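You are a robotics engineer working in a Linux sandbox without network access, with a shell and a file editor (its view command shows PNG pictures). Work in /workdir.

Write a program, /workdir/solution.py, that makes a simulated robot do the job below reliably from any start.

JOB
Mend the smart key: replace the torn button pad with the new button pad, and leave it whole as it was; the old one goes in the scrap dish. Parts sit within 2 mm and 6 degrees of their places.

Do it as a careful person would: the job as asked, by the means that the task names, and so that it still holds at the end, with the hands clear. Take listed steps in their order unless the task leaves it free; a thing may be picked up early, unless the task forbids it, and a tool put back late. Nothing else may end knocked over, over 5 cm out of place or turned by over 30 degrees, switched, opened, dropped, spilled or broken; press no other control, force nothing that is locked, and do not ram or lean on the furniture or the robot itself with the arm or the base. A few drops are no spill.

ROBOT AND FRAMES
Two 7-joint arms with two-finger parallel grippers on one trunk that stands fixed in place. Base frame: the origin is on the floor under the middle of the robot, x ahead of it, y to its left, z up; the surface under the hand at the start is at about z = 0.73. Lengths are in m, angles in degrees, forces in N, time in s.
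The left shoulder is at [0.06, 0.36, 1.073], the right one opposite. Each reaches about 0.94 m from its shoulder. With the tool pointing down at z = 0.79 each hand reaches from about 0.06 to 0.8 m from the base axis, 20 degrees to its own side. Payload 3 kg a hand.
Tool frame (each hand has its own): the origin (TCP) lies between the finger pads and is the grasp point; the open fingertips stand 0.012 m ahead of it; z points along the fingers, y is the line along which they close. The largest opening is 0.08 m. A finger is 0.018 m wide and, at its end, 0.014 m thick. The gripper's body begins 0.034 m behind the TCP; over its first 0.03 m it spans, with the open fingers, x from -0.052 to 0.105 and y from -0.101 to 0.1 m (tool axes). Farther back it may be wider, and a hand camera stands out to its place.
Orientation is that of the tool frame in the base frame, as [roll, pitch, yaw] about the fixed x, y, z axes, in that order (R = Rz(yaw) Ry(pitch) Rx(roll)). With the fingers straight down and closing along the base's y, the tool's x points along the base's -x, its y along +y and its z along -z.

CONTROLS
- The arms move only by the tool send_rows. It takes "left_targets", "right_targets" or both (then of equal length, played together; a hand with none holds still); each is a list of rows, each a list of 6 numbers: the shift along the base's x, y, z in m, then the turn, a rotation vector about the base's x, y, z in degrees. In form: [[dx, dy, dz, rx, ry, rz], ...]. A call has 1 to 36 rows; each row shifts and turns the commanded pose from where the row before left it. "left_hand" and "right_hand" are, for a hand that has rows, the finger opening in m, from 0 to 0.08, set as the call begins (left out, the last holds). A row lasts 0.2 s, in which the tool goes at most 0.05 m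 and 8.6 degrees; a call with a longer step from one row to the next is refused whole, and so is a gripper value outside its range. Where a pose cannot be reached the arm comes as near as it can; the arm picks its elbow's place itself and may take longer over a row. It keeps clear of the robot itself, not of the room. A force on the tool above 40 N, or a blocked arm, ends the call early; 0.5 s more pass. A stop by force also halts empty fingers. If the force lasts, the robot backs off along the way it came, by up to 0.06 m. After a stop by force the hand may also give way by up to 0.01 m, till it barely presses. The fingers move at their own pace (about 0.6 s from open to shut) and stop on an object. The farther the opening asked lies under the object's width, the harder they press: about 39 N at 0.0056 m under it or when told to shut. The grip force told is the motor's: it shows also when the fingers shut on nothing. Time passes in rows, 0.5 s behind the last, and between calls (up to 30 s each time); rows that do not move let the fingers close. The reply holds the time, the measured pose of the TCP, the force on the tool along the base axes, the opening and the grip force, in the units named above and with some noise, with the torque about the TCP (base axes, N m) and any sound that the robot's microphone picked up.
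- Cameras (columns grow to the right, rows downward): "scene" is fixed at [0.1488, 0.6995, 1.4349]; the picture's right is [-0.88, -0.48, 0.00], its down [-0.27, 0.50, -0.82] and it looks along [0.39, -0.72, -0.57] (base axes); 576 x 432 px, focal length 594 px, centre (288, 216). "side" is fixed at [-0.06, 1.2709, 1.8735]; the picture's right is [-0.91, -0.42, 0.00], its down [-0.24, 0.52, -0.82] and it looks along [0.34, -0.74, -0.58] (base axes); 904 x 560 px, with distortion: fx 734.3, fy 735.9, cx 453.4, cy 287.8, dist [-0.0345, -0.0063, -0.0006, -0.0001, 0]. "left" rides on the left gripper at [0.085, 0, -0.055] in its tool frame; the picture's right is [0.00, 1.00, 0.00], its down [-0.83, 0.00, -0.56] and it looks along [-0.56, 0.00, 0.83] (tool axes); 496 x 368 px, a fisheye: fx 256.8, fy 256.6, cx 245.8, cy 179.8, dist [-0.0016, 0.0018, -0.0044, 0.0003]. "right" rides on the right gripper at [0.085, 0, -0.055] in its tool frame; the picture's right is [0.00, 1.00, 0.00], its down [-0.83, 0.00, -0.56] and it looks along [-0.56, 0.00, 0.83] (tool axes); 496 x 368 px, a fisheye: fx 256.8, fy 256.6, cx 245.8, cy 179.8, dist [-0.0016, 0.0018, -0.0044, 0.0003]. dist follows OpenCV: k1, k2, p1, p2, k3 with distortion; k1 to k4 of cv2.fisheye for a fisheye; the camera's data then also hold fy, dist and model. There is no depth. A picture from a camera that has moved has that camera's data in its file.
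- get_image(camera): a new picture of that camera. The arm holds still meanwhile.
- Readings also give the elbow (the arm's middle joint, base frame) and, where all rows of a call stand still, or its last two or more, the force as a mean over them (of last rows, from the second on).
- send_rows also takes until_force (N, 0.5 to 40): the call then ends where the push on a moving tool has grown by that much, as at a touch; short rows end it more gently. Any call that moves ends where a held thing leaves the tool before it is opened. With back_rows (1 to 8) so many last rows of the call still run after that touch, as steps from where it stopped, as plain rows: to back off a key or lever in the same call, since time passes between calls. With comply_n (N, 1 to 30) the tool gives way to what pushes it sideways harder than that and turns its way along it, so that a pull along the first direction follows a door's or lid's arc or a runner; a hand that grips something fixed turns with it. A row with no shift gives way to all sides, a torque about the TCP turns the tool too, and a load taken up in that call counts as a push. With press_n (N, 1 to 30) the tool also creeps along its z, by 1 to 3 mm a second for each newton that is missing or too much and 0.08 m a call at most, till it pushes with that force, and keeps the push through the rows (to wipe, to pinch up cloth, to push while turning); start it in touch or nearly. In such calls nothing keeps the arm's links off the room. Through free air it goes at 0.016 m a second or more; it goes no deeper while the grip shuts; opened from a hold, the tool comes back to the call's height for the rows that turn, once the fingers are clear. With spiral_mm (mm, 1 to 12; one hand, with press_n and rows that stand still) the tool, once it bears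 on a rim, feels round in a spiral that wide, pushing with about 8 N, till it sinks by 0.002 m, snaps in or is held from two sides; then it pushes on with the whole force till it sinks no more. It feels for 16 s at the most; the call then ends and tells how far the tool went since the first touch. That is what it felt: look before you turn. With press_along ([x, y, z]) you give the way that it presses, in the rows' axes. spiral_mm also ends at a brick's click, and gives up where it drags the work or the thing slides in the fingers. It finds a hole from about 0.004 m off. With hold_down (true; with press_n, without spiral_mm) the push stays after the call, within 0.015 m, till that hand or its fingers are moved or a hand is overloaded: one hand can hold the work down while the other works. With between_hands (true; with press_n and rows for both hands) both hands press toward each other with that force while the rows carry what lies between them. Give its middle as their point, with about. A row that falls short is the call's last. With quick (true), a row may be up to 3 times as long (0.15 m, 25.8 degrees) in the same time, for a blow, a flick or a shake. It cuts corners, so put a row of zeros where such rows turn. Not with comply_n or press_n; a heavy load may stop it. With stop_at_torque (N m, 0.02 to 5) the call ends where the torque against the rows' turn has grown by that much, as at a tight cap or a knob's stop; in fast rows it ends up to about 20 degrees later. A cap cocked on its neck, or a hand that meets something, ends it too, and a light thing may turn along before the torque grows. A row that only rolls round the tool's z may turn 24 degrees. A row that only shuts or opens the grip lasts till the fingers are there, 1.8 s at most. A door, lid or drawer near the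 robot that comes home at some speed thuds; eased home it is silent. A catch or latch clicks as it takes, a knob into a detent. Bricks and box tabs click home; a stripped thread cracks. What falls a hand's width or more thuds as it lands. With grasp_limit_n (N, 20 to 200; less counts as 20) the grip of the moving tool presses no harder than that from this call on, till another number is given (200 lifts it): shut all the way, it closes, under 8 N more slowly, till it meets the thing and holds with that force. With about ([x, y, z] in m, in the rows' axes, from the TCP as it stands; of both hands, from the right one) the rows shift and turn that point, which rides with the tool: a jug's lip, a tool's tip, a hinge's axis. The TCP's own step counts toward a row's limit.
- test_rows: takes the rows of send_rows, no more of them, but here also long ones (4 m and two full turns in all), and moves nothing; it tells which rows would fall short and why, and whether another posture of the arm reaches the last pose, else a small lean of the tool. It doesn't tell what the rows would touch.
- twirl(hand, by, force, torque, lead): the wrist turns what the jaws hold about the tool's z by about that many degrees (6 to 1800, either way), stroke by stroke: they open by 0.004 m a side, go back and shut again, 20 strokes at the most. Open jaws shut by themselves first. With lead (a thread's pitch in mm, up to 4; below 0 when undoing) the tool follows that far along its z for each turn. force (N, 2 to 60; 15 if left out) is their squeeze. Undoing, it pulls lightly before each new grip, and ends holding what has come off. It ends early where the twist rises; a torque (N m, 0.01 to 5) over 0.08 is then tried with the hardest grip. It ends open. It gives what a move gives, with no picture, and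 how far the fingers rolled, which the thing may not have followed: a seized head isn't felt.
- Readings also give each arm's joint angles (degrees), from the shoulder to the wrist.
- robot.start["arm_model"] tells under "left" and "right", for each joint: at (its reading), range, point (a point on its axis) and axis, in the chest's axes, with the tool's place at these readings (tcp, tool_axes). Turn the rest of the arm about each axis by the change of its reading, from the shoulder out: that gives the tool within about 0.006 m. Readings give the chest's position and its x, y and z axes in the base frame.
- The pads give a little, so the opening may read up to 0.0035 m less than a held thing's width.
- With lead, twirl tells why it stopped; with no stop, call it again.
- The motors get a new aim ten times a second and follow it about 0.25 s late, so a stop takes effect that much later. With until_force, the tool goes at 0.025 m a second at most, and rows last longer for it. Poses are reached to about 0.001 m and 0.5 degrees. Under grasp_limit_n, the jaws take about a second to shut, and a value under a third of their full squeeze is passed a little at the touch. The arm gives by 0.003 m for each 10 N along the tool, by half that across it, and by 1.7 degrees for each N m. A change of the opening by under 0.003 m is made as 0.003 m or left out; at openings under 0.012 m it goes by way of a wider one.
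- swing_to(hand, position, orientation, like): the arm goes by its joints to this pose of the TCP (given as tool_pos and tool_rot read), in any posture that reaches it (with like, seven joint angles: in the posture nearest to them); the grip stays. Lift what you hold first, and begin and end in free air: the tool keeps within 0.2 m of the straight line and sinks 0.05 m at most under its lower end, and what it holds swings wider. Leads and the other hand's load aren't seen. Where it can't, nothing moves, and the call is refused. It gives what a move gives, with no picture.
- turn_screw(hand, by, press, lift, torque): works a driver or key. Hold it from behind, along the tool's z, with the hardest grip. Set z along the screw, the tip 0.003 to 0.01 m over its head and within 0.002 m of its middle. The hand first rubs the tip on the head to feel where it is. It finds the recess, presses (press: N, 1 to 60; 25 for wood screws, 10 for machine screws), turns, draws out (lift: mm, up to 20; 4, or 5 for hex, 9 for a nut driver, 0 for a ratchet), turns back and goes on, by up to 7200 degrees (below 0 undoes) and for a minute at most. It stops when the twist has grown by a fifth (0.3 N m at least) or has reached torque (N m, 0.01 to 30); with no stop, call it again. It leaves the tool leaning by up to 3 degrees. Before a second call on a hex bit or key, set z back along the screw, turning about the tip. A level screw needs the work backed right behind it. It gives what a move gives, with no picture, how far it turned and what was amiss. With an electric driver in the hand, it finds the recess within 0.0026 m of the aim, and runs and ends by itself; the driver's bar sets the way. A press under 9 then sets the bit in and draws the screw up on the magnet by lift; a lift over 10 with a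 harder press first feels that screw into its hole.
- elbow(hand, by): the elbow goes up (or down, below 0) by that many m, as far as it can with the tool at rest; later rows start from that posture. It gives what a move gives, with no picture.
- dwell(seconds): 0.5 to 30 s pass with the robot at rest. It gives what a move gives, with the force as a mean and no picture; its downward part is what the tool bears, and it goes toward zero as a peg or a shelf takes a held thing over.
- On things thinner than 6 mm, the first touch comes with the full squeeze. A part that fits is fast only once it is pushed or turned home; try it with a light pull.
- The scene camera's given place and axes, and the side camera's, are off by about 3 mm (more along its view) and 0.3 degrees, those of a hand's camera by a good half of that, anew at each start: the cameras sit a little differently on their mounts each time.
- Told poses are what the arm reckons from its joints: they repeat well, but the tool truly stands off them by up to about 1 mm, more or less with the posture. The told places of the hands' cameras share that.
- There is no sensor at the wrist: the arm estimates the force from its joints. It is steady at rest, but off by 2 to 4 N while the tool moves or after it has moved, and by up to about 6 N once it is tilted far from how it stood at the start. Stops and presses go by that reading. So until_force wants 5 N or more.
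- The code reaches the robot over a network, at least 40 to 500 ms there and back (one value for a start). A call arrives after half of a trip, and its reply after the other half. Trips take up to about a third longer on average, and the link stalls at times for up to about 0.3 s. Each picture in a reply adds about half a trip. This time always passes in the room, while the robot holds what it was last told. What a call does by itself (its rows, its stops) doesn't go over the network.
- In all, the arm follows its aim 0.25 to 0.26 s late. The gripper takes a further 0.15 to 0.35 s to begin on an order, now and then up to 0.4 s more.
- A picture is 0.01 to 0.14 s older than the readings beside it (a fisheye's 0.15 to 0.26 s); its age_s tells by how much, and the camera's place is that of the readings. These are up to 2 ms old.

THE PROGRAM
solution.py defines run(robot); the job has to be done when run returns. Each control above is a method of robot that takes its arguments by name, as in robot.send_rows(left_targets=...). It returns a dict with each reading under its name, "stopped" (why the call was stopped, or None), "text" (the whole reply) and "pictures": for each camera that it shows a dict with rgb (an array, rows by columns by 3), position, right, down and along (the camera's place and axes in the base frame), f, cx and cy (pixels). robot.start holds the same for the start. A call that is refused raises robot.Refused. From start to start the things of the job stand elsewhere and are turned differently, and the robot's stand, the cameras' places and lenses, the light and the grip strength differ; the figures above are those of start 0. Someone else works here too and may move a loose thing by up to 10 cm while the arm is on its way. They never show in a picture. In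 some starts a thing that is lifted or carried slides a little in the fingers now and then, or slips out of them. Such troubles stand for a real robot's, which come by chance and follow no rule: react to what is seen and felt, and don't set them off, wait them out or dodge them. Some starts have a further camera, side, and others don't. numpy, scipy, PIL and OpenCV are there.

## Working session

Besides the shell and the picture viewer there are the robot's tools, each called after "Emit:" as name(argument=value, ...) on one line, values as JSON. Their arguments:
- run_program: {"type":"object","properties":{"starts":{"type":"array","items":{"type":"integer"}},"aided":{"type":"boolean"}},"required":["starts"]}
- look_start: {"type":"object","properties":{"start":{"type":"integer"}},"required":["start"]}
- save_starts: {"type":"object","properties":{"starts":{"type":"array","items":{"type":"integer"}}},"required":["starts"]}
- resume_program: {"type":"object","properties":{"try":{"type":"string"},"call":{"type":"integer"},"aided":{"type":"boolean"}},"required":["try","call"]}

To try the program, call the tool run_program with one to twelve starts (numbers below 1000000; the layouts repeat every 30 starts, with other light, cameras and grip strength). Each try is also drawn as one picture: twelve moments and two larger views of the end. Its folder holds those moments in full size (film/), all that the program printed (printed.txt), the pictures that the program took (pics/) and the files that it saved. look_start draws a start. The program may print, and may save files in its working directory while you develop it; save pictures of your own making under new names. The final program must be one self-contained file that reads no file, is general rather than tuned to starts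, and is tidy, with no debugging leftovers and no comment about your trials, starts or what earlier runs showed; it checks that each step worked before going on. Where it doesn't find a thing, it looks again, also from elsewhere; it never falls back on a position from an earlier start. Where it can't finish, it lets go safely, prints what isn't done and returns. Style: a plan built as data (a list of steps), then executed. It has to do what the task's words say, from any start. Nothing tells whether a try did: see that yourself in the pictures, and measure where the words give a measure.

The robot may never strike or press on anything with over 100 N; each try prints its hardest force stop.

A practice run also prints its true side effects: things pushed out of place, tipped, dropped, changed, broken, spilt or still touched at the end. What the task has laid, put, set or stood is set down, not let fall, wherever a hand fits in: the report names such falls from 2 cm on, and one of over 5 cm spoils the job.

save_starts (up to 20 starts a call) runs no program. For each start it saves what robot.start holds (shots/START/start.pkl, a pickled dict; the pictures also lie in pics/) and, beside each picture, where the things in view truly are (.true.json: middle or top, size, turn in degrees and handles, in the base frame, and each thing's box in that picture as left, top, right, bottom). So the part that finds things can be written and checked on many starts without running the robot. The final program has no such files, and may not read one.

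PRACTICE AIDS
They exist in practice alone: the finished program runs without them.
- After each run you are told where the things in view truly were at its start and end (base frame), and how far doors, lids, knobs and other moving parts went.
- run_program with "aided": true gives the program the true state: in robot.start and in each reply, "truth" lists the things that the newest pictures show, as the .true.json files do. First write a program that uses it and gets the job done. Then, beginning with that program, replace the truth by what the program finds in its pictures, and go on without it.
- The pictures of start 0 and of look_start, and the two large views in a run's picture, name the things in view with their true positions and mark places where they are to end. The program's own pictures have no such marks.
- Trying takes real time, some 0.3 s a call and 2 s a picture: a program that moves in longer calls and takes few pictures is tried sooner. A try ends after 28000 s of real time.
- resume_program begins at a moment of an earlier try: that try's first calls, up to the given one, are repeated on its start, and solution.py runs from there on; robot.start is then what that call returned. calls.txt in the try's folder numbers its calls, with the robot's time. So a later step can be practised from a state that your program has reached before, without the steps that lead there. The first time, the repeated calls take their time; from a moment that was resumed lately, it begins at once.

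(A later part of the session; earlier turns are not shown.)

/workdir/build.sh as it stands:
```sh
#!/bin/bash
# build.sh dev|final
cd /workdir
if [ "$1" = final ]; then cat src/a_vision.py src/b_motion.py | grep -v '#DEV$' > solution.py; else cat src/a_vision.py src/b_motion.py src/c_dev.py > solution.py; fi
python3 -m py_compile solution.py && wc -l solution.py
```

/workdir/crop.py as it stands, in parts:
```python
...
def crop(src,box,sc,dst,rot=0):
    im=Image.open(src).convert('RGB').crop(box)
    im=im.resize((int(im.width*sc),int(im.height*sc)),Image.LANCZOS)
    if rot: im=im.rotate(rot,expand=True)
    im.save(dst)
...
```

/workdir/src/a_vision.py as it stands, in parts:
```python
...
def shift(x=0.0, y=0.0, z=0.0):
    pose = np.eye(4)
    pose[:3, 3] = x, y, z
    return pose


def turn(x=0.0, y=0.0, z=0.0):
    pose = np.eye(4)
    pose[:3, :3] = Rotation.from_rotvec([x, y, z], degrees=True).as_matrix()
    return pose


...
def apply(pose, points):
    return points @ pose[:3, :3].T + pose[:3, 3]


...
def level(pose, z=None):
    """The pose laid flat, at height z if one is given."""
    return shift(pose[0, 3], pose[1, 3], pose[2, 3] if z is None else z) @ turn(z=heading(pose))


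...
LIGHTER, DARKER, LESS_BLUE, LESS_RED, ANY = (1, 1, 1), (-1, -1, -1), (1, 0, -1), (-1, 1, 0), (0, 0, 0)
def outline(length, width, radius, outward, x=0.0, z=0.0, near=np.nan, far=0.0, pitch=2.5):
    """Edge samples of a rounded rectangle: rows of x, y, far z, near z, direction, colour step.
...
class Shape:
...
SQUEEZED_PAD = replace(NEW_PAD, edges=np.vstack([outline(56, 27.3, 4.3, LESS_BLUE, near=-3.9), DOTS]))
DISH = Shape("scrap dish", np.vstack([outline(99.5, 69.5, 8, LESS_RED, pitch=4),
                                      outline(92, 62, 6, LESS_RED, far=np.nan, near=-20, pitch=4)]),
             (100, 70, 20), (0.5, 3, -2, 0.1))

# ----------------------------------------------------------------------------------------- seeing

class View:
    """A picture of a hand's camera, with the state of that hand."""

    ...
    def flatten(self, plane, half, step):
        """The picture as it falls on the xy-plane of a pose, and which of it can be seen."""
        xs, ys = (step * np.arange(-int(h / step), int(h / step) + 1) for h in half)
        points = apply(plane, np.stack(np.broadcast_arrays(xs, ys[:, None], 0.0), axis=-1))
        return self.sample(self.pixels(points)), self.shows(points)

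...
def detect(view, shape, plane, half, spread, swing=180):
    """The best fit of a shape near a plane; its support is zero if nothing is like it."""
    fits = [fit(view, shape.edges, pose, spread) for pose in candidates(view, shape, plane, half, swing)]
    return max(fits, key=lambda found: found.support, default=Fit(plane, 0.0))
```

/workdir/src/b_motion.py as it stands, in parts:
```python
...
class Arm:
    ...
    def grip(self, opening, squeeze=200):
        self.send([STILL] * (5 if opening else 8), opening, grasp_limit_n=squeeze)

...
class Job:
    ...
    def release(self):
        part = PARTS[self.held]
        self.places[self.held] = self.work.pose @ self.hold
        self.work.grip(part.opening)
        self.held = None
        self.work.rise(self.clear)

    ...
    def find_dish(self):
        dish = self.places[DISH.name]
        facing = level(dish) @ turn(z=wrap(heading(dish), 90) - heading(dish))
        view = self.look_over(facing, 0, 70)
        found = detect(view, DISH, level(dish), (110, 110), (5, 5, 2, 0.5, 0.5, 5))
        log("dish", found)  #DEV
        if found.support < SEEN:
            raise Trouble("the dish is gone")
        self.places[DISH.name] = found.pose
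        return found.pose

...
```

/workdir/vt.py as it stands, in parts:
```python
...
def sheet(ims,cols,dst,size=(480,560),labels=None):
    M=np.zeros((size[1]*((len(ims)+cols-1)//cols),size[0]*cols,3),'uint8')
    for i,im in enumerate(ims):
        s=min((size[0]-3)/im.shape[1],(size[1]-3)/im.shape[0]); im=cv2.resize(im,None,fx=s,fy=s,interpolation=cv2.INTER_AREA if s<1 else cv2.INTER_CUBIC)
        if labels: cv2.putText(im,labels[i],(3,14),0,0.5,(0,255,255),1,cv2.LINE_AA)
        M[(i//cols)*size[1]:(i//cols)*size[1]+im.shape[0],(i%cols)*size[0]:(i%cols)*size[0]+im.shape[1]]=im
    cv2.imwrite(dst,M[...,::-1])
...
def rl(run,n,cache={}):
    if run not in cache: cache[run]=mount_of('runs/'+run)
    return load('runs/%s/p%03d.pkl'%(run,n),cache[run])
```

```bash
cd /workdir && python3 - <<'E'
p='src/a_vision.py'; s=open(p).read()
old=s[s.index('DISH = Shape('):s.index('\n\n\n# ----------------------------------------------------------------------------------------- seeing')]
s=s.replace(old,'DISH = Shape("scrap dish", outline(97.3, 67.3, 8, LESS_RED, near=-19.5, pitch=3),\n             (100, 70, 20), (0.5, 3, -2, 0.1))'); open(p,'w').write(s)
p='src/b_motion.py'; s=open(p).read()
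s=s.replace("self.work.grip(part.opening)\n        self.held = None","self.work.grip(30.5 if self.held == 'torn pad' else part.opening)\n        self.held = None")
s=s.replace("found = detect(view, DISH, level(dish), (110, 110), (5, 5, 2, 0.5, 0.5, 5))","found = detect(view, DISH, level(dish, self.shell[2, 3] - 12), (110, 110), (5, 5, 0.7, 0.3, 0.3, 5))")
open(p,'w').write(s)
E
./build.sh dev
```

```text
855 solution.py
```

Emit:
run_program(starts=[3,4,5,6,7,8,9,10], aided=true)

```text
start 3: the program ran to its end; ended at 296 s after 178 calls; force stops 0; side effects: none; picture: runs/018_start3/film.png
truly, at the start (base frame, m): new button pad middle [0.326, 0.05, 0.747], turned -119.0 degrees; smart key cover middle [0.465, 0.09, 0.763], turned -90.0 degrees; scrap top [0.592, 0.126, 0.734], turned 142.0 degrees; polishing cloth middle [0.507, 0.453, 0.755], its own corners [[0.463, 0.428, 0.748], [0.518, 0.355, 0.733], [0.56, 0.452, 0.733], [0.444, 0.566, 0.733]], 22% lying open; open plastic bag middle [0.8, -0.095, 0.789]; smart key leaflet middle [0.805, 0.279, 0.863], turned -91.0 degrees; smart key shell middle [0.465, 0.097, 0.757], turned -90.0 degrees; scrap dish middle [0.592, 0.126, 0.74], turned 142.0 degrees; small plastic bag middle [0.808, -0.202, 0.744]; small plastic bag middle [0.813, -0.285, 0.744]
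truly, at the end (base frame, m): new button pad middle [0.465, 0.09, 0.755], turned -89.0 degrees; smart key cover middle [0.465, 0.09, 0.763], turned -89.0 degrees; torn button pad middle [0.593, 0.127, 0.737], turned 142.0 degrees; scrap top [0.592, 0.127, 0.734], turned 142.0 degrees; smart key shell middle [0.465, 0.097, 0.757], turned -89.0 degrees; scrap dish middle [0.592, 0.127, 0.74], turned 142.0 degrees; pad rest middle [0.326, 0.05, 0.738], turned -119.0 degrees; polishing cloth middle [0.507, 0.453, 0.755], its own corners [[0.463, 0.428, 0.748], [0.518, 0.355, 0.733], [0.56, 0.452, 0.733], [0.444, 0.566, 0.733]], 22% lying open; care kit case middle [0.45, 0.745, 0.744], turned -90.0 degrees; smart key leaflet middle [0.805, 0.279, 0.863], turned -91.0 degrees; open plastic bag middle [0.8, -0.095, 0.789]
done

start 4: the program ran to its end; ended at 58 s after 40 calls; force stops 0; side effects: sk shell was pushed out of place; sk cover is still touched; sk holder is still touched; picture: runs/018_start4/film.png
truly, at the start (base frame, m): new button pad middle [0.326, -0.04, 0.747], turned -112.0 degrees; smart key cover middle [0.465, -0.01, 0.763], turned -90.0 degrees; scrap top [0.577, -0.024, 0.734], turned 45.0 degrees; smart key leaflet middle [0.792, 0.126, 0.863], turned -91.0 degrees; polishing cloth middle [0.507, 0.353, 0.755], its own corners [[0.464, 0.328, 0.748], [0.518, 0.255, 0.733], [0.56, 0.351, 0.733], [0.444, 0.466, 0.733]], 22% lying open; open plastic bag middle [0.8, -0.195, 0.789]; small plastic bag middle [0.808, -0.302, 0.744]; small plastic bag middle [0.813, -0.385, 0.744]; scrap dish middle [0.577, -0.024, 0.74], turned 45.0 degrees; smart key shell middle [0.465, -0.003, 0.757], turned -90.0 degrees
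truly, at the end (base frame, m): new button pad middle [0.326, -0.04, 0.747], turned -112.0 degrees; smart key cover middle [0.465, -0.01, 0.787], turned -90.0 degrees; scrap top [0.577, -0.024, 0.734], turned 45.0 degrees; smart key shell middle [0.465, -0.004, 0.781], turned -90.0 degrees; scrap dish middle [0.577, -0.024, 0.74], turned 45.0 degrees; pad rest middle [0.326, -0.04, 0.738], turned -112.0 degrees; polishing cloth middle [0.507, 0.353, 0.755], its own corners [[0.464, 0.328, 0.748], [0.518, 0.255, 0.733], [0.56, 0.351, 0.733], [0.444, 0.466, 0.733]], 22% lying open; smart key leaflet middle [0.792, 0.126, 0.863], turned -91.0 degrees; open plastic bag middle [0.8, -0.195, 0.789]
not done: pull the cover off the cover does not come off

start 5: the program ran to its end; ended at 50 s after 37 calls; force stops 0; side effects: sk shell was pushed out of place; sk shell is still touched; sk cover is still touched; picture: runs/018_start5/film.png
truly, at the start (base frame, m): new button pad middle [0.402, 0.003, 0.747], turned -86.0 degrees; smart key cover middle [0.465, 0.04, 0.763], turned -90.0 degrees; scrap top [0.587, 0.038, 0.734], turned -175.0 degrees; smart key leaflet middle [0.809, 0.155, 0.863], turned -90.0 degrees; polishing cloth middle [0.507, 0.403, 0.755], its own corners [[0.464, 0.378, 0.748], [0.518, 0.305, 0.733], [0.56, 0.402, 0.733], [0.444, 0.516, 0.733]], 22% lying open; open plastic bag middle [0.8, -0.145, 0.789]; small plastic bag middle [0.808, -0.252, 0.744]; scrap dish middle [0.587, 0.038, 0.74], turned -175.0 degrees; smart key shell middle [0.465, 0.047, 0.757], turned -90.0 degrees; small plastic bag middle [0.813, -0.335, 0.744]; pad rest middle [0.402, 0.003, 0.738], turned -86.0 degrees
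truly, at the end (base frame, m): new button pad middle [0.402, 0.003, 0.747], turned -86.0 degrees; smart key cover middle [0.465, 0.041, 0.783], turned -90.0 degrees; torn button pad middle [0.465, 0.038, 0.776], turned -90.0 degrees; scrap top [0.587, 0.038, 0.734], turned -175.0 degrees; smart key shell middle [0.465, 0.045, 0.776], turned -90.0 degrees; pad rest middle [0.402, 0.003, 0.738], turned -86.0 degrees; scrap dish middle [0.587, 0.038, 0.74], turned -175.0 degrees; polishing cloth middle [0.507, 0.403, 0.755], its own corners [[0.464, 0.378, 0.748], [0.518, 0.305, 0.733], [0.56, 0.402, 0.733], [0.444, 0.516, 0.733]], 22% lying open; smart key leaflet middle [0.809, 0.155, 0.863], turned -90.0 degrees; open plastic bag middle [0.8, -0.145, 0.789]
not done: pull the cover off the cover does not come off

start 6: the program ran to its end; ended at 307 s after 176 calls; force stops 0; side effects: none; picture: runs/018_start6/film.png
truly, at the start (base frame, m): new button pad middle [0.428, -0.053, 0.747], turned -81.0 degrees; smart key cover middle [0.565, -0.06, 0.763], turned -90.0 degrees; scrap top [0.66, -0.069, 0.734], turned -118.0 degrees; smart key shell middle [0.565, -0.053, 0.757], turned -90.0 degrees; polishing cloth middle [0.607, 0.303, 0.755], its own corners [[0.564, 0.278, 0.748], [0.618, 0.205, 0.733], [0.66, 0.302, 0.733], [0.544, 0.416, 0.733]], 22% lying open; pad rest middle [0.428, -0.053, 0.738], turned -81.0 degrees; scrap dish middle [0.66, -0.069, 0.74], turned -118.0 degrees
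truly, at the end (base frame, m): new button pad middle [0.565, -0.06, 0.755], turned -89.0 degrees; smart key cover middle [0.565, -0.06, 0.763], turned -89.0 degrees; torn button pad middle [0.66, -0.068, 0.737], turned 152.0 degrees; scrap top [0.661, -0.069, 0.734], turned -118.0 degrees; smart key shell middle [0.564, -0.054, 0.757], turned -89.0 degrees; scrap dish middle [0.661, -0.069, 0.74], turned -118.0 degrees; pad rest middle [0.428, -0.053, 0.738], turned -81.0 degrees; care kit case middle [0.55, 0.595, 0.744], turned -90.0 degrees; smart key leaflet middle [0.9, 0.063, 0.863], turned -93.0 degrees; polishing cloth middle [0.607, 0.303, 0.755], its own corners [[0.564, 0.278, 0.748], [0.618, 0.205, 0.733], [0.66, 0.302, 0.733], [0.544, 0.416, 0.733]], 22% lying open; open plastic bag middle [0.9, -0.245, 0.789]
done

start 7: the program ran to its end; ended at 137 s after 81 calls; force stops 0; side effects: none; picture: runs/018_start7/film.png
truly, at the start (base frame, m): new button pad middle [0.516, 0.013, 0.747], turned -80.0 degrees; smart key cover middle [0.615, 0.04, 0.763], turned -90.0 degrees; scrap top [0.74, 0.022, 0.734], turned -76.0 degrees; polishing cloth middle [0.657, 0.403, 0.755], its own corners [[0.614, 0.378, 0.748], [0.668, 0.305, 0.733], [0.71, 0.402, 0.733], [0.594, 0.516, 0.733]], 22% lying open; smart key shell middle [0.615, 0.047, 0.757], turned -90.0 degrees; pad rest middle [0.516, 0.013, 0.738], turned -80.0 degrees; scrap dish middle [0.74, 0.022, 0.74], turned -76.0 degrees; open plastic bag middle [0.95, -0.145, 0.789]
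truly, at the end (base frame, m): new button pad middle [0.516, 0.013, 0.747], turned -80.0 degrees; smart key circuit board middle [0.553, 0.196, 0.735], turned -90.0 degrees; cell carrier middle [0.553, 0.196, 0.736], turned -91.0 degrees; smart key cover middle [0.467, 0.192, 0.74], turned -90.0 degrees; torn button pad middle [0.697, 0.026, 0.75], turned -140.0 degrees; scrap top [0.74, 0.022, 0.734], turned -76.0 degrees; scrap dish middle [0.74, 0.022, 0.74], turned -76.0 degrees; smart key shell middle [0.615, 0.047, 0.757], turned -90.0 degrees; pad rest middle [0.516, 0.013, 0.738], turned -80.0 degrees; smart key leaflet middle [0.958, 0.148, 0.863], turned -92.0 degrees; open plastic bag middle [0.95, -0.145, 0.789]; care kit case middle [0.6, 0.695, 0.744], turned -90.0 degrees; small plastic bag middle [0.958, -0.251, 0.744]; polishing cloth middle [0.657, 0.403, 0.755], its own corners [[0.614, 0.378, 0.748], [0.668, 0.305, 0.733], [0.71, 0.402, 0.733], [0.594, 0.516, 0.733]], 22% lying open; small plastic bag middle [0.963, -0.335, 0.744]
not done: put the torn pad in the scrap dish stopped in row 10 (right hand): the held thing left the tool; the commanded pose is now the measured one

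start 8: the program ran to its end; ended at 264 s after 176 calls; force stops 0; side effects: none; picture: runs/018_start8/film.png
truly, at the start (base frame, m): new button pad middle [0.381, 0.076, 0.747], turned -52.0 degrees; smart key cover middle [0.515, 0.09, 0.763], turned -90.0 degrees; scrap top [0.609, 0.094, 0.734], turned -72.0 degrees; polishing cloth middle [0.557, 0.453, 0.755], its own corners [[0.513, 0.428, 0.748], [0.568, 0.355, 0.733], [0.61, 0.452, 0.733], [0.494, 0.566, 0.733]], 22% lying open; smart key shell middle [0.515, 0.097, 0.757], turned -90.0 degrees; pad rest middle [0.381, 0.076, 0.738], turned -52.0 degrees; scrap dish middle [0.609, 0.094, 0.74], turned -72.0 degrees; smart key leaflet middle [0.851, 0.211, 0.863], turned -91.0 degrees; open plastic bag middle [0.85, -0.095, 0.789]
truly, at the end (base frame, m): new button pad middle [0.515, 0.089, 0.755], turned -90.0 degrees; smart key cover middle [0.515, 0.09, 0.763], turned -91.0 degrees; torn button pad middle [0.608, 0.094, 0.737], turned -162.0 degrees; scrap top [0.609, 0.094, 0.734], turned -72.0 degrees; smart key shell middle [0.515, 0.096, 0.757], turned -91.0 degrees; scrap dish middle [0.609, 0.094, 0.74], turned -72.0 degrees; pad rest middle [0.381, 0.076, 0.738], turned -52.0 degrees; polishing cloth middle [0.557, 0.453, 0.755], its own corners [[0.513, 0.428, 0.748], [0.568, 0.355, 0.733], [0.61, 0.452, 0.733], [0.494, 0.566, 0.733]], 22% lying open; care kit case middle [0.5, 0.745, 0.744], turned -90.0 degrees; smart key leaflet middle [0.851, 0.211, 0.863], turned -91.0 degrees; open plastic bag middle [0.85, -0.095, 0.789]
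done

start 9: the program ran to its end; ended at 85 s after 59 calls; force stops 0; side effects: sk shell was pushed out of place; picture: runs/018_start9/film.png
truly, at the start (base frame, m): new button pad middle [0.396, -0.091, 0.747], turned -107.0 degrees; smart key cover middle [0.515, -0.11, 0.763], turned -90.0 degrees; scrap top [0.614, -0.13, 0.734], turned -95.0 degrees; smart key leaflet middle [0.846, 0.028, 0.863], turned -95.0 degrees; open plastic bag middle [0.85, -0.295, 0.789]; scrap dish middle [0.614, -0.13, 0.74], turned -95.0 degrees; polishing cloth middle [0.557, 0.253, 0.755], its own corners [[0.514, 0.228, 0.748], [0.568, 0.155, 0.733], [0.61, 0.251, 0.733], [0.494, 0.366, 0.733]], 22% lying open; smart key shell middle [0.515, -0.103, 0.757], turned -90.0 degrees; small plastic bag middle [0.858, -0.402, 0.744]; small plastic bag middle [0.863, -0.485, 0.744]; pad rest middle [0.396, -0.091, 0.738], turned -107.0 degrees
truly, at the end (base frame, m): new button pad middle [0.396, -0.091, 0.747], turned -107.0 degrees; smart key cover middle [0.366, 0.041, 0.743], turned -90.0 degrees; scrap top [0.614, -0.13, 0.734], turned -95.0 degrees; scrap dish middle [0.614, -0.13, 0.74], turned -95.0 degrees; pad rest middle [0.396, -0.091, 0.738], turned -107.0 degrees; smart key shell middle [0.366, 0.048, 0.737], turned -91.0 degrees; care kit case middle [0.5, 0.545, 0.744], turned -90.0 degrees; polishing cloth middle [0.557, 0.253, 0.755], its own corners [[0.514, 0.228, 0.748], [0.568, 0.155, 0.733], [0.61, 0.251, 0.733], [0.494, 0.366, 0.733]], 22% lying open; smart key leaflet middle [0.846, 0.028, 0.863], turned -95.0 degrees; open plastic bag middle [0.85, -0.295, 0.789]
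not done: lay the board with its cell on the mat the shell cannot be made out

start 10: the program ran to its end; ended at 173 s after 119 calls; force stops 0; side effects: none; picture: runs/018_start10/film.png
truly, at the start (base frame, m): new button pad middle [0.33, -0.104, 0.747], turned -55.0 degrees; smart key cover middle [0.465, -0.06, 0.763], turned -90.0 degrees; scrap top [0.554, -0.085, 0.734], turned -81.0 degrees; smart key leaflet middle [0.804, 0.06, 0.863], turned -88.0 degrees; polishing cloth middle [0.507, 0.303, 0.755], its own corners [[0.464, 0.278, 0.748], [0.518, 0.205, 0.733], [0.56, 0.302, 0.733], [0.444, 0.416, 0.733]], 22% lying open; smart key shell middle [0.465, -0.053, 0.757], turned -90.0 degrees; scrap dish middle [0.554, -0.085, 0.74], turned -81.0 degrees; open plastic bag middle [0.8, -0.245, 0.789]; pad rest middle [0.33, -0.104, 0.738], turned -55.0 degrees
truly, at the end (base frame, m): new button pad middle [0.466, -0.06, 0.755], turned -90.0 degrees; smart key circuit board middle [0.424, 0.096, 0.735], turned -90.0 degrees; cell carrier middle [0.424, 0.096, 0.736], turned -90.0 degrees; large coin cell middle [0.424, 0.082, 0.739], turned -90.0 degrees; smart key cover middle [0.338, 0.093, 0.74], turned -89.0 degrees; torn button pad middle [0.553, -0.085, 0.737], turned -171.0 degrees; scrap top [0.554, -0.085, 0.734], turned -81.0 degrees; smart key shell middle [0.466, -0.053, 0.757], turned -90.0 degrees; scrap dish middle [0.554, -0.085, 0.74], turned -81.0 degrees; pad rest middle [0.331, -0.104, 0.738], turned -56.0 degrees; care kit case middle [0.45, 0.595, 0.744], turned -90.0 degrees; polishing cloth middle [0.507, 0.303, 0.755], its own corners [[0.464, 0.278, 0.748], [0.518, 0.205, 0.733], [0.56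, 0.302, 0.733], [0.444, 0.416, 0.733]], 22% lying open; smart key leaflet middle [0.804, 0.06, 0.863], turned -88.0 degrees; open plastic bag middle [0.8, -0.245, 0.789]
not done: seat the new pad the new pad is not in its seat
```

```bash
cd /workdir && for s in 4 5 9 3 6 7 8 10; do echo START $s; sed -n '/== pull the cover/,/== lay the cover/p' runs/018_start$s/log.txt | awk '/ l n8/{f=1} f' | cut -c1-170 | grep -v '^      #.* r n4' | head -14; done
```

```text
START 4
      #28 l n8 [465.2, 48.5, 762.0] F [0.60 2.40 0.20] g 25.6/42  
      #29 l n2 [465.2, 48.5, 762.0] F [-0.50 1.60 1.50] g 25.6/42  
      #30 r n8 [464.7, -10.2, 771.1] F [-0.40 1.00 1.20] g 41.5/42  
pull 1.40 [0.1, 0.4, -0.9] [-0.6, 1.0, 1.8] 
pull 4.80 [0.0, -0.7, -1.9] [-0.7, 1.8, 3.4] 
pull 7.80 [0.1, -0.9, -2.3] [-0.6, 2.0, 3.4] 
pull 10.40 [0.5, -1.0, -1.5] [-0.3, 0.9, 2.1] 
pull 14.00 [0.0, -0.4, -0.3] [-0.3, 0.6, 1.3] 
pull 17.50 [0.6, -0.6, -0.3] [-0.5, 2.1, 5.0] 
pull 20.60 [1.0, 0.4, -0.8] [-0.5, 0.5, 1.1] 
pull 23.60 [0.6, 0.0, 0.0] [-0.3, 2.1, 4.9] 
   #39 pic right t57 cover[465, -10, 787, -90, 0] shell[465, -4, 781, -90, 0]
   #40 pic scene t57
START 5
      #25 l n8 [464.5, 98.6, 763.6] F [-1.70 -0.10 0.70] g 25.2/24  
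      #26 l n2 [464.5, 98.6, 763.6] F [-1.90 0.10 2.90] g 25.2/24  
      #27 r n8 [465.1, 40.3, 771.3] F [-1.80 2.00 0.00] g 41.8/24  
pull 1.80 [-0.8, 2.2, -6.4] [-2.7, 0.0, 5.2] 
pull 4.30 [-2.1, 1.2, -6.4] [-2.8, 0.6, 5.4] 
pull 7.30 [-1.0, 1.3, -6.6] [-2.3, -0.2, 5.4] 
pull 10.60 [0.0, 2.8, -7.1] [-2.1, -1.0, 5.4] 
pull 13.60 [0.0, 4.5, -8.0] [-1.6, -2.3, 5.8] 
pull 16.50 [-0.1, 4.9, -8.4] [-1.9, -3.7, 6.4] 
pull 19.20 [-0.3, 6.5, -8.3] [-2.0, -4.4, 6.7] 
pull 22.00 [-1.2, 7.1, -8.2] [-2.2, -5.6, 7.7] 
   #36 pic right t50 cover[465, 41, 783, -90, 21] torn pad[465, 38, 776, -90, 21] shell[465, 45, 776, -90, 21]
   #37 pic scene t50
START 9
      #23 l n8 [514.3, -50.4, 762.5] F [-2.20 2.90 2.20] g 25.1/26  
      #24 l n2 [514.8, -51.0, 762.4] F [-2.70 4.10 6.00] g 25.1/27  
      #25 r n8 [513.6, -109.2, 770.8] F [2.70 -1.60 2.30] g 41.8/27  pop
pull 0.50 [4.5, -0.1, -5.9] [-3.1, 5.1, 5.8] popsnap
      #27 r n6 [513.6, -107.5, 790.2] F [3.70 1.40 -11.20] g 41.8/27  
      #28 l n2 [514.1, -52.6, 763.3] F [-5.90 -3.00 12.20] g 25.1/27  
      #29 l n5 [514.2, -54.4, 766.6] F [-1.00 2.00 0.00] g 36.1/0  
      #30 l n6 [515.3, -15.3, 815.2] F [-1.30 1.50 0.20] g 36.1/0  
      #31 l n4 [515.5, 17.2, 883.0] F [-0.70 1.40 0.20] g 36.1/0  
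      #32 l n5 [514.8, 17.7, 1019.8] F [-3.10 1.90 -0.40] g 36.1/0  
      #33 l n16 [399.6, 520.5, 1019.0] F [-1.80 0.70 1.50] g 80.1/0  
== lay the cover on the mat
START 3
      #29 l n8 [464.1, 149.3, 763.0] F [3.00 -0.30 0.90] g 25.0/26  
      #30 l n2 [464.2, 149.3, 763.0] F [1.50 -0.20 6.20] g 25.0/26  
      #31 r n8 [464.2, 90.4, 771.1] F [-0.40 -1.60 0.50] g 41.9/27  
pull 0.90 [0.7, -1.3, -3.7] [0.9, -0.5, 6.5] 
pull 3.70 [0.9, -1.9, -5.4] [1.9, -0.4, 6.7] 
pull 9.20 [0.9, -0.6, 1.8] [3.1, 0.2, 5.7] pop
      #36 l n2 [464.6, 149.2, 763.0] F [3.00 0.40 5.50] g 25.0/27  
      #37 l n5 [464.5, 149.5, 763.0] F [2.60 0.60 -0.30] g 35.9/0  
      #38 l n6 [463.6, 177.2, 821.8] F [1.90 0.90 -0.30] g 35.9/0  
      #39 l n4 [464.6, 218.4, 884.3] F [0.90 0.10 -0.70] g 35.9/0  
      #40 l n5 [464.1, 217.9, 1020.2] F [2.20 0.40 -0.60] g 35.9/0  
      #41 l n10 [400.2, 520.5, 1019.9] F [-0.10 0.40 -0.40] g 80.1/0  
== lay the cover on the mat
START 6
      #31 l n8 [566.1, -1.2, 763.5] F [0.90 -0.60 1.70] g 25.0/32  
      #32 l n2 [566.1, -1.2, 763.5] F [0.20 -0.60 4.30] g 25.0/32  
      #33 r n8 [565.6, -60.0, 772.1] F [0.80 -1.20 -2.20] g 41.7/32  
pull 0.90 [1.0, -0.9, -8.8] [-0.1, -1.5, 7.0] 
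pull 6.20 [0.4, -1.6, -3.0] [0.7, -0.6, 5.5] pop
      #36 r n5 [565.8, -59.6, 791.7] F [1.60 -1.30 -1.30] g 41.7/32  
      #37 l n2 [566.0, -1.2, 763.2] F [1.00 0.00 4.20] g 25.0/32  
      #38 l n5 [566.0, -1.0, 762.2] F [0.50 -1.10 0.90] g 36.0/0  
      #39 l n6 [565.1, 26.9, 824.5] F [0.40 -1.60 1.80] g 36.0/0  
      #40 l n4 [565.4, 67.4, 883.9] F [0.10 -1.80 2.00] g 36.0/0  
      #41 l n5 [565.5, 68.1, 1020.3] F [1.10 -1.20 1.20] g 36.0/0  
      #42 l n15 [400.0, 519.6, 1020.3] F [-0.20 -0.70 0.70] g 80.0/0  
== lay the cover on the mat
START 7
      #30 l n8 [614.2, 99.2, 762.0] F [0.80 -0.10 4.10] g 24.8/36  
      #31 l n2 [614.2, 99.2, 762.0] F [0.40 -0.30 6.60] g 24.8/36  
      #32 r n8 [614.1, 40.7, 771.6] F [-1.70 0.20 -0.30] g 41.4/36  
pull 0.90 [-1.4, 2.0, -6.2] [-0.8, -1.0, 8.3] 
pull 5.60 [-2.5, 2.1, -1.7] [0.3, -0.9, 7.2] pop
      #35 r n5 [613.4, 40.3, 790.8] F [-1.20 0.80 -2.40] g 41.4/36  
      #36 l n2 [614.5, 99.1, 762.2] F [2.00 0.20 6.40] g 24.8/36  
      #37 l n5 [614.5, 99.3, 760.9] F [2.50 -0.40 4.40] g 35.9/0  
      #38 l n6 [614.1, 127.4, 824.1] F [1.40 0.90 2.10] g 35.9/0  
      #39 l n4 [614.8, 167.9, 883.4] F [2.50 0.00 2.70] g 35.9/0  
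      #40 l n5 [614.1, 167.6, 1020.5] F [0.80 -0.30 1.20] g 35.9/0  
      #41 l n13 [400.7, 520.1, 1020.0] F [2.60 -0.40 0.90] g 79.9/0  
== lay the cover on the mat
START 8
      #28 l n8 [515.0, 148.9, 763.1] F [-2.90 0.40 0.10] g 25.1/27  
      #29 l n2 [515.1, 148.8, 763.1] F [-3.30 0.40 2.80] g 25.1/27  
      #30 r n8 [514.9, 90.3, 771.6] F [1.10 -0.80 -0.70] g 41.7/28  
pull 1.50 [2.7, 0.0, -6.6] [-3.6, 0.3, 5.5] 
pull 6.70 [1.5, -0.1, -0.8] [-1.1, 0.8, 3.7] pop
      #33 r n5 [514.9, 90.0, 791.3] F [0.80 0.00 -1.10] g 41.7/27  
      #34 l n2 [515.2, 148.3, 762.8] F [-1.80 0.60 4.30] g 25.1/26  
      #35 l n5 [515.5, 148.4, 762.0] F [-1.80 0.10 0.90] g 36.1/0  
      #36 l n6 [514.3, 177.2, 824.2] F [-1.90 0.80 -1.00] g 36.1/0  
      #37 l n4 [515.6, 216.9, 884.0] F [-2.10 1.80 0.10] g 36.1/0  
      #38 l n5 [515.6, 217.5, 1020.2] F [-1.70 0.40 0.40] g 36.1/0  
      #39 l n11 [399.5, 519.3, 1020.1] F [-1.40 -0.60 -0.60] g 79.8/0  
== lay the cover on the mat
START 10
      #33 l n8 [464.9, -1.7, 763.1] F [1.30 -0.80 1.60] g 24.8/41  
      #34 l n2 [464.9, -1.7, 763.0] F [1.00 -1.00 4.00] g 24.8/41  
      #35 r n8 [465.2, -60.0, 771.1] F [-0.80 -0.40 0.00] g 41.7/40  
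pull 1.40 [-2.7, -1.0, -8.0] [0.9, -0.7, 7.0] 
pull 5.40 [-0.4, 0.0, -2.1] [0.3, 0.2, 4.9] pop
      #38 r n5 [465.5, -60.1, 791.6] F [-0.90 0.70 -1.40] g 41.7/41  
      #39 l n2 [465.2, -1.6, 763.1] F [0.30 0.00 5.10] g 24.8/42  
      #40 l n5 [465.1, -1.6, 763.1] F [0.40 -1.10 0.80] g 35.9/0  
      #41 l n6 [465.3, 26.2, 822.8] F [0.00 -1.30 1.40] g 35.9/0  
      #42 l n4 [464.9, 67.0, 883.8] F [-0.80 -2.70 1.80] g 35.9/0  
      #43 l n5 [464.5, 67.9, 1020.4] F [1.00 -1.20 1.40] g 35.9/0  
      #44 l n15 [400.0, 519.3, 1019.7] F [0.70 0.60 1.50] g 80.1/0  
== lay the cover on the mat
```

```bash
cd /workdir && ls runs/018_start4/film runs/018_start4/pics; python3 -c "
from PIL import Image
a=Image.open('runs/018_start4/film.png').crop((0,600,1280,1000)); b=Image.open('runs/018_start5/film.png').crop((0,600,1280,1000))
m=Image.new('RGB',(1280,800)); m.paste(a,(0,0)); m.paste(b,(0,400)); m.save('/tmp/a.png')"
```

```text
runs/018_start4/film:
00_0s.png
01_7s.png
02_12s.png
03_21s.png
04_27s.png
05_33s.png
06_38s.png
07_45s.png
08_51s.png
09_57s.png
10_57s.png
11_58s.png

runs/018_start4/pics:
000_left.json
000_left.png
000_right.json
000_right.png
000_scene.json
000_scene.png
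000_side.json
000_side.png
001_right.json
001_right.png
002_left.json
002_left.png
008_right.json
008_right.png
010_right.json
010_right.png
014_right.json
014_right.png
016_right.json
016_right.png
020_right.json
020_right.png
048_right.json
048_right.png
049_scene.json
049_scene.png
```

View /tmp/a.png

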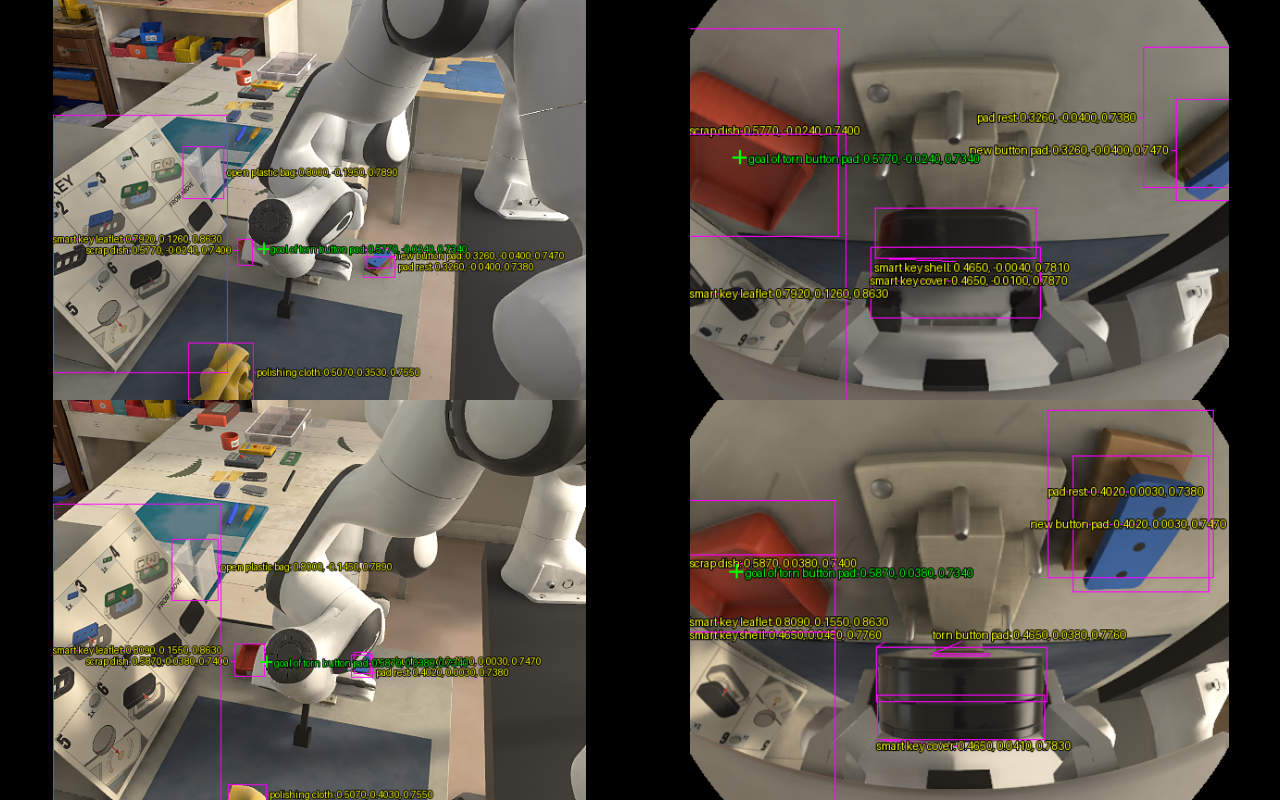

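```bash
cd /workdir && python3 mont.py /tmp/a.png runs/018_start5/p036.pkl runs/018_start4/p039.pkl -c 1 -s 3.2 -b 110,30,390,290 -g 0.7; ls runs/018_start9/*.pkl; cat > /tmp/l.py <<'E'
import glob,pickle,numpy as np
for r in ('003','004','005','006','007','008','009','010','011','012','013','014'):
    print(r,[f.split('/')[-1] for f in sorted(glob.glob('runs/%s_start0/pics/*.png'%r))][4:])
E
python3 /tmp/l.py | cut -c1-400
```

```text
runs/018_start9/p001.pkl
runs/018_start9/p002.pkl
runs/018_start9/p006.pkl
runs/018_start9/p008.pkl
runs/018_start9/p011.pkl
runs/018_start9/p014.pkl
runs/018_start9/p041.pkl
runs/018_start9/p044.pkl
runs/018_start9/p047.pkl
runs/018_start9/p050.pkl
runs/018_start9/p053.pkl
runs/018_start9/p055.pkl
runs/018_start9/p057.pkl
runs/018_start9/p058.pkl
runs/018_start9/p059.pkl
003 ['003_right.png']
004 ['003_right.png', '005_right.png', '008_right.png', '010_right.png', '012_right.png', '015_right.png', '017_right.png', '020_right.png', '022_right.png', '024_right.png', '027_right.png', '031_left.png', '033_left.png', '035_left.png', '038_left.png']
005 ['005_left.png', '007_right.png', '009_right.png', '010_left.png', '013_left.png', '015_left.png', '017_left.png', '020_left.png', '022_left.png', '024_left.png', '027_right.png', '028_left.png']
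006 ['005_left.png', '007_left.png', '010_left.png', '012_left.png', '014_left.png', '026_left.png', '028_left.png', '031_left.png', '033_left.png', '036_left.png']
007 ['006_right.png', '009_left.png', '012_left.png', '015_left.png', '017_right.png', '019_right.png', '022_right.png', '024_right.png', '026_right.png', '029_right.png', '031_right.png', '033_right.png', '036_right.png', '037_left.png']
008 ['011_left.png', '015_left.png', '017_right.png', '019_right.png', '022_right.png', '024_right.png', '026_right.png', '028_right.png', '031_right.png', '032_left.png', '037_left.png', '040_left.png', '042_left.png', '045_left.png', '047_left.png', '049_left.png']
009 ['005_right.png', '007_right.png', '009_right.png', '012_right.png', '014_right.png', '017_right.png', '029_right.png', '032_right.png', '041_right.png', '046_right.png', '048_right.png', '050_right.png', '053_right.png', '055_right.png', '058_right.png', '061_right.png', '064_right.png', '066_right.png', '068_right.png', '071_right.png', '074_right.png', '080_right.png', '084_right.png', '086
010 []
011 ['102_right.png', '106_right.png', '109_right.png', '113_right.png', '116_right.png', '120_right.png', '126_right.png', '129_right.png', '132_right.png', '136_right.png', '139_right.png', '143_right.png', '153_right.png', '156_right.png', '159_right.png', '163_right.png', '166_right.png', '171_right.png', '174_right.png', '177_right.png', '181_right.png', '184_right.png', '187_right.png', '193
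012 ['231_right.png', '234_right.png', '243_right.png', '245_right.png', '247_right.png', '255_right.png', '257_right.png', '260_right.png', '263_right.png']
013 ['284_right.png', '286_right.png', '295_right.png', '301_right.png', '304_right.png', '307_right.png', '310_right.png', '313_right.png', '317_right.png', '320_right.png']
014 ['322_right.png', '325_right.png', '328_right.png', '332_right.png', '335_right.png', '338_right.png']
```

View /tmp/a.png

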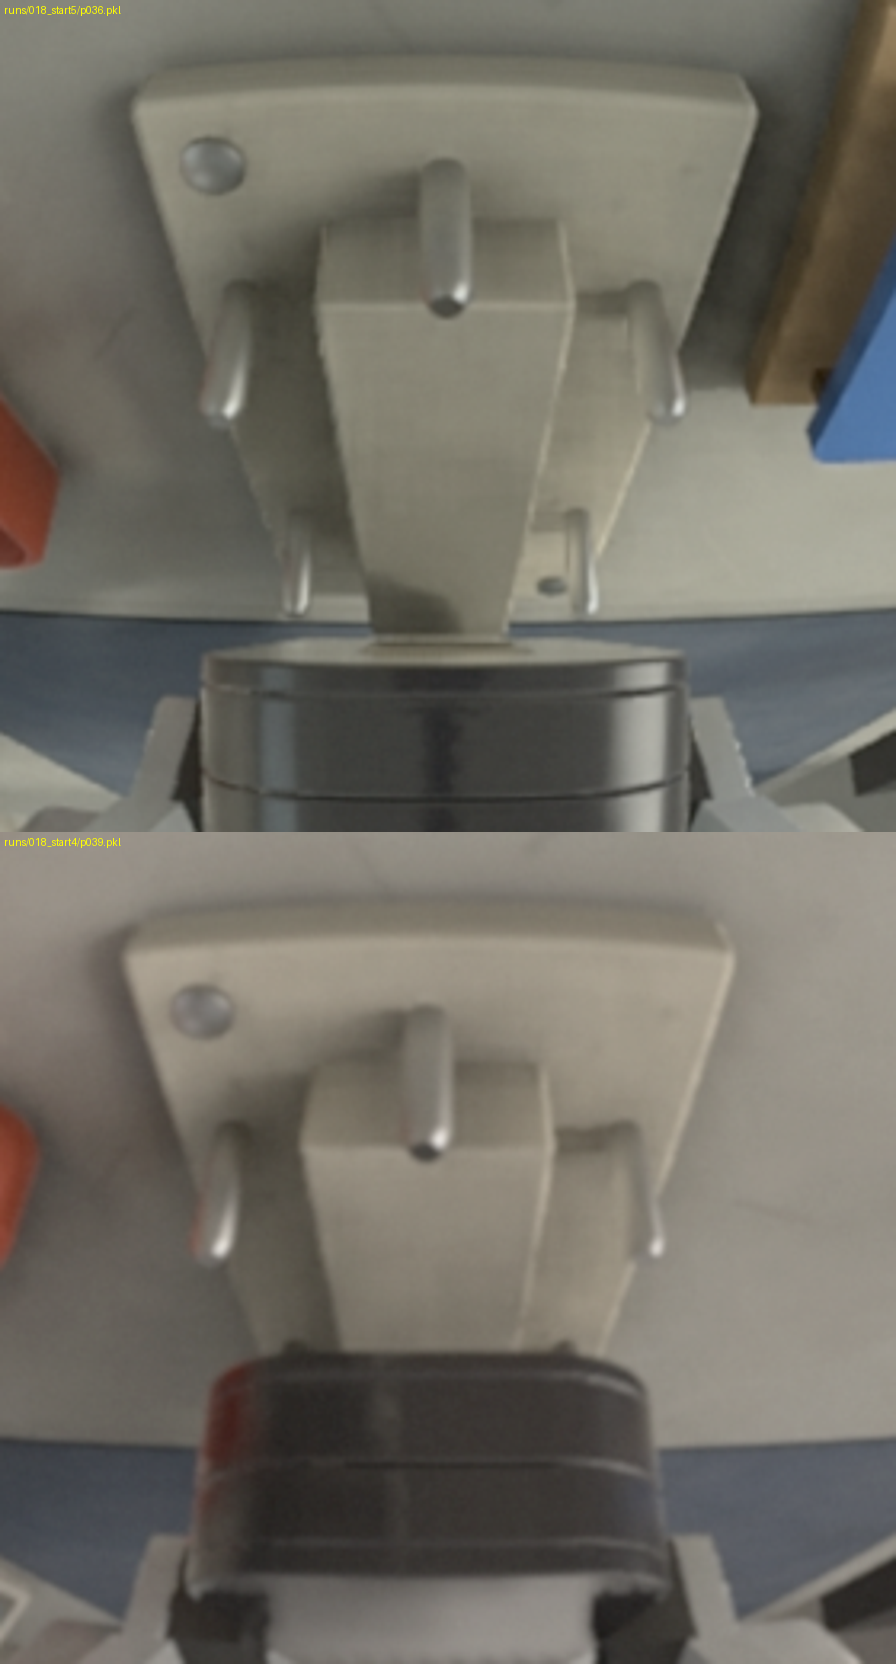

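```bash
cd /workdir && cat > t13.py <<'E'
from vt import *
ims=[]
for n,z in((44,752),(57,752),(47,757)):
    v=rl('018_start9',n); P=shift(515,-110,z)@turn(z=90)
    flat,sh=v.flatten(P,(75,45),0.2)
    im=(255*(flat/255)**0.7).astype('uint8').copy()
    for x in range(-70,71,10):
        cv2.line(im,(375+5*x,0),(375+5*x,450),(0,255,0),1); cv2.putText(im,str(x),(377+5*x,30),0,.45,(255,255,0),1)
    for y in range(-40,41,10): cv2.line(im,(0,225+5*y),(20,225+5*y),(0,255,0),1)
    e=apply(inv(P),v.eye); cv2.putText(im,'eye %s'%e.round(),(5,440),0,.6,(255,255,0),1)
    ims.append(im)
sheet(ims,1,'/tmp/a.png',size=(755,455))
E
python3 t13.py; python3 mont.py /tmp/b.png runs/004_start0/pics/0{24,27}_right.png runs/004_start0/pics/0{33,35,38}_left.png runs/005_start0/pics/0{05,13,17,22}_left.png -c 3 -s 0.95 -g 0.7
```

```text
(no output)
```

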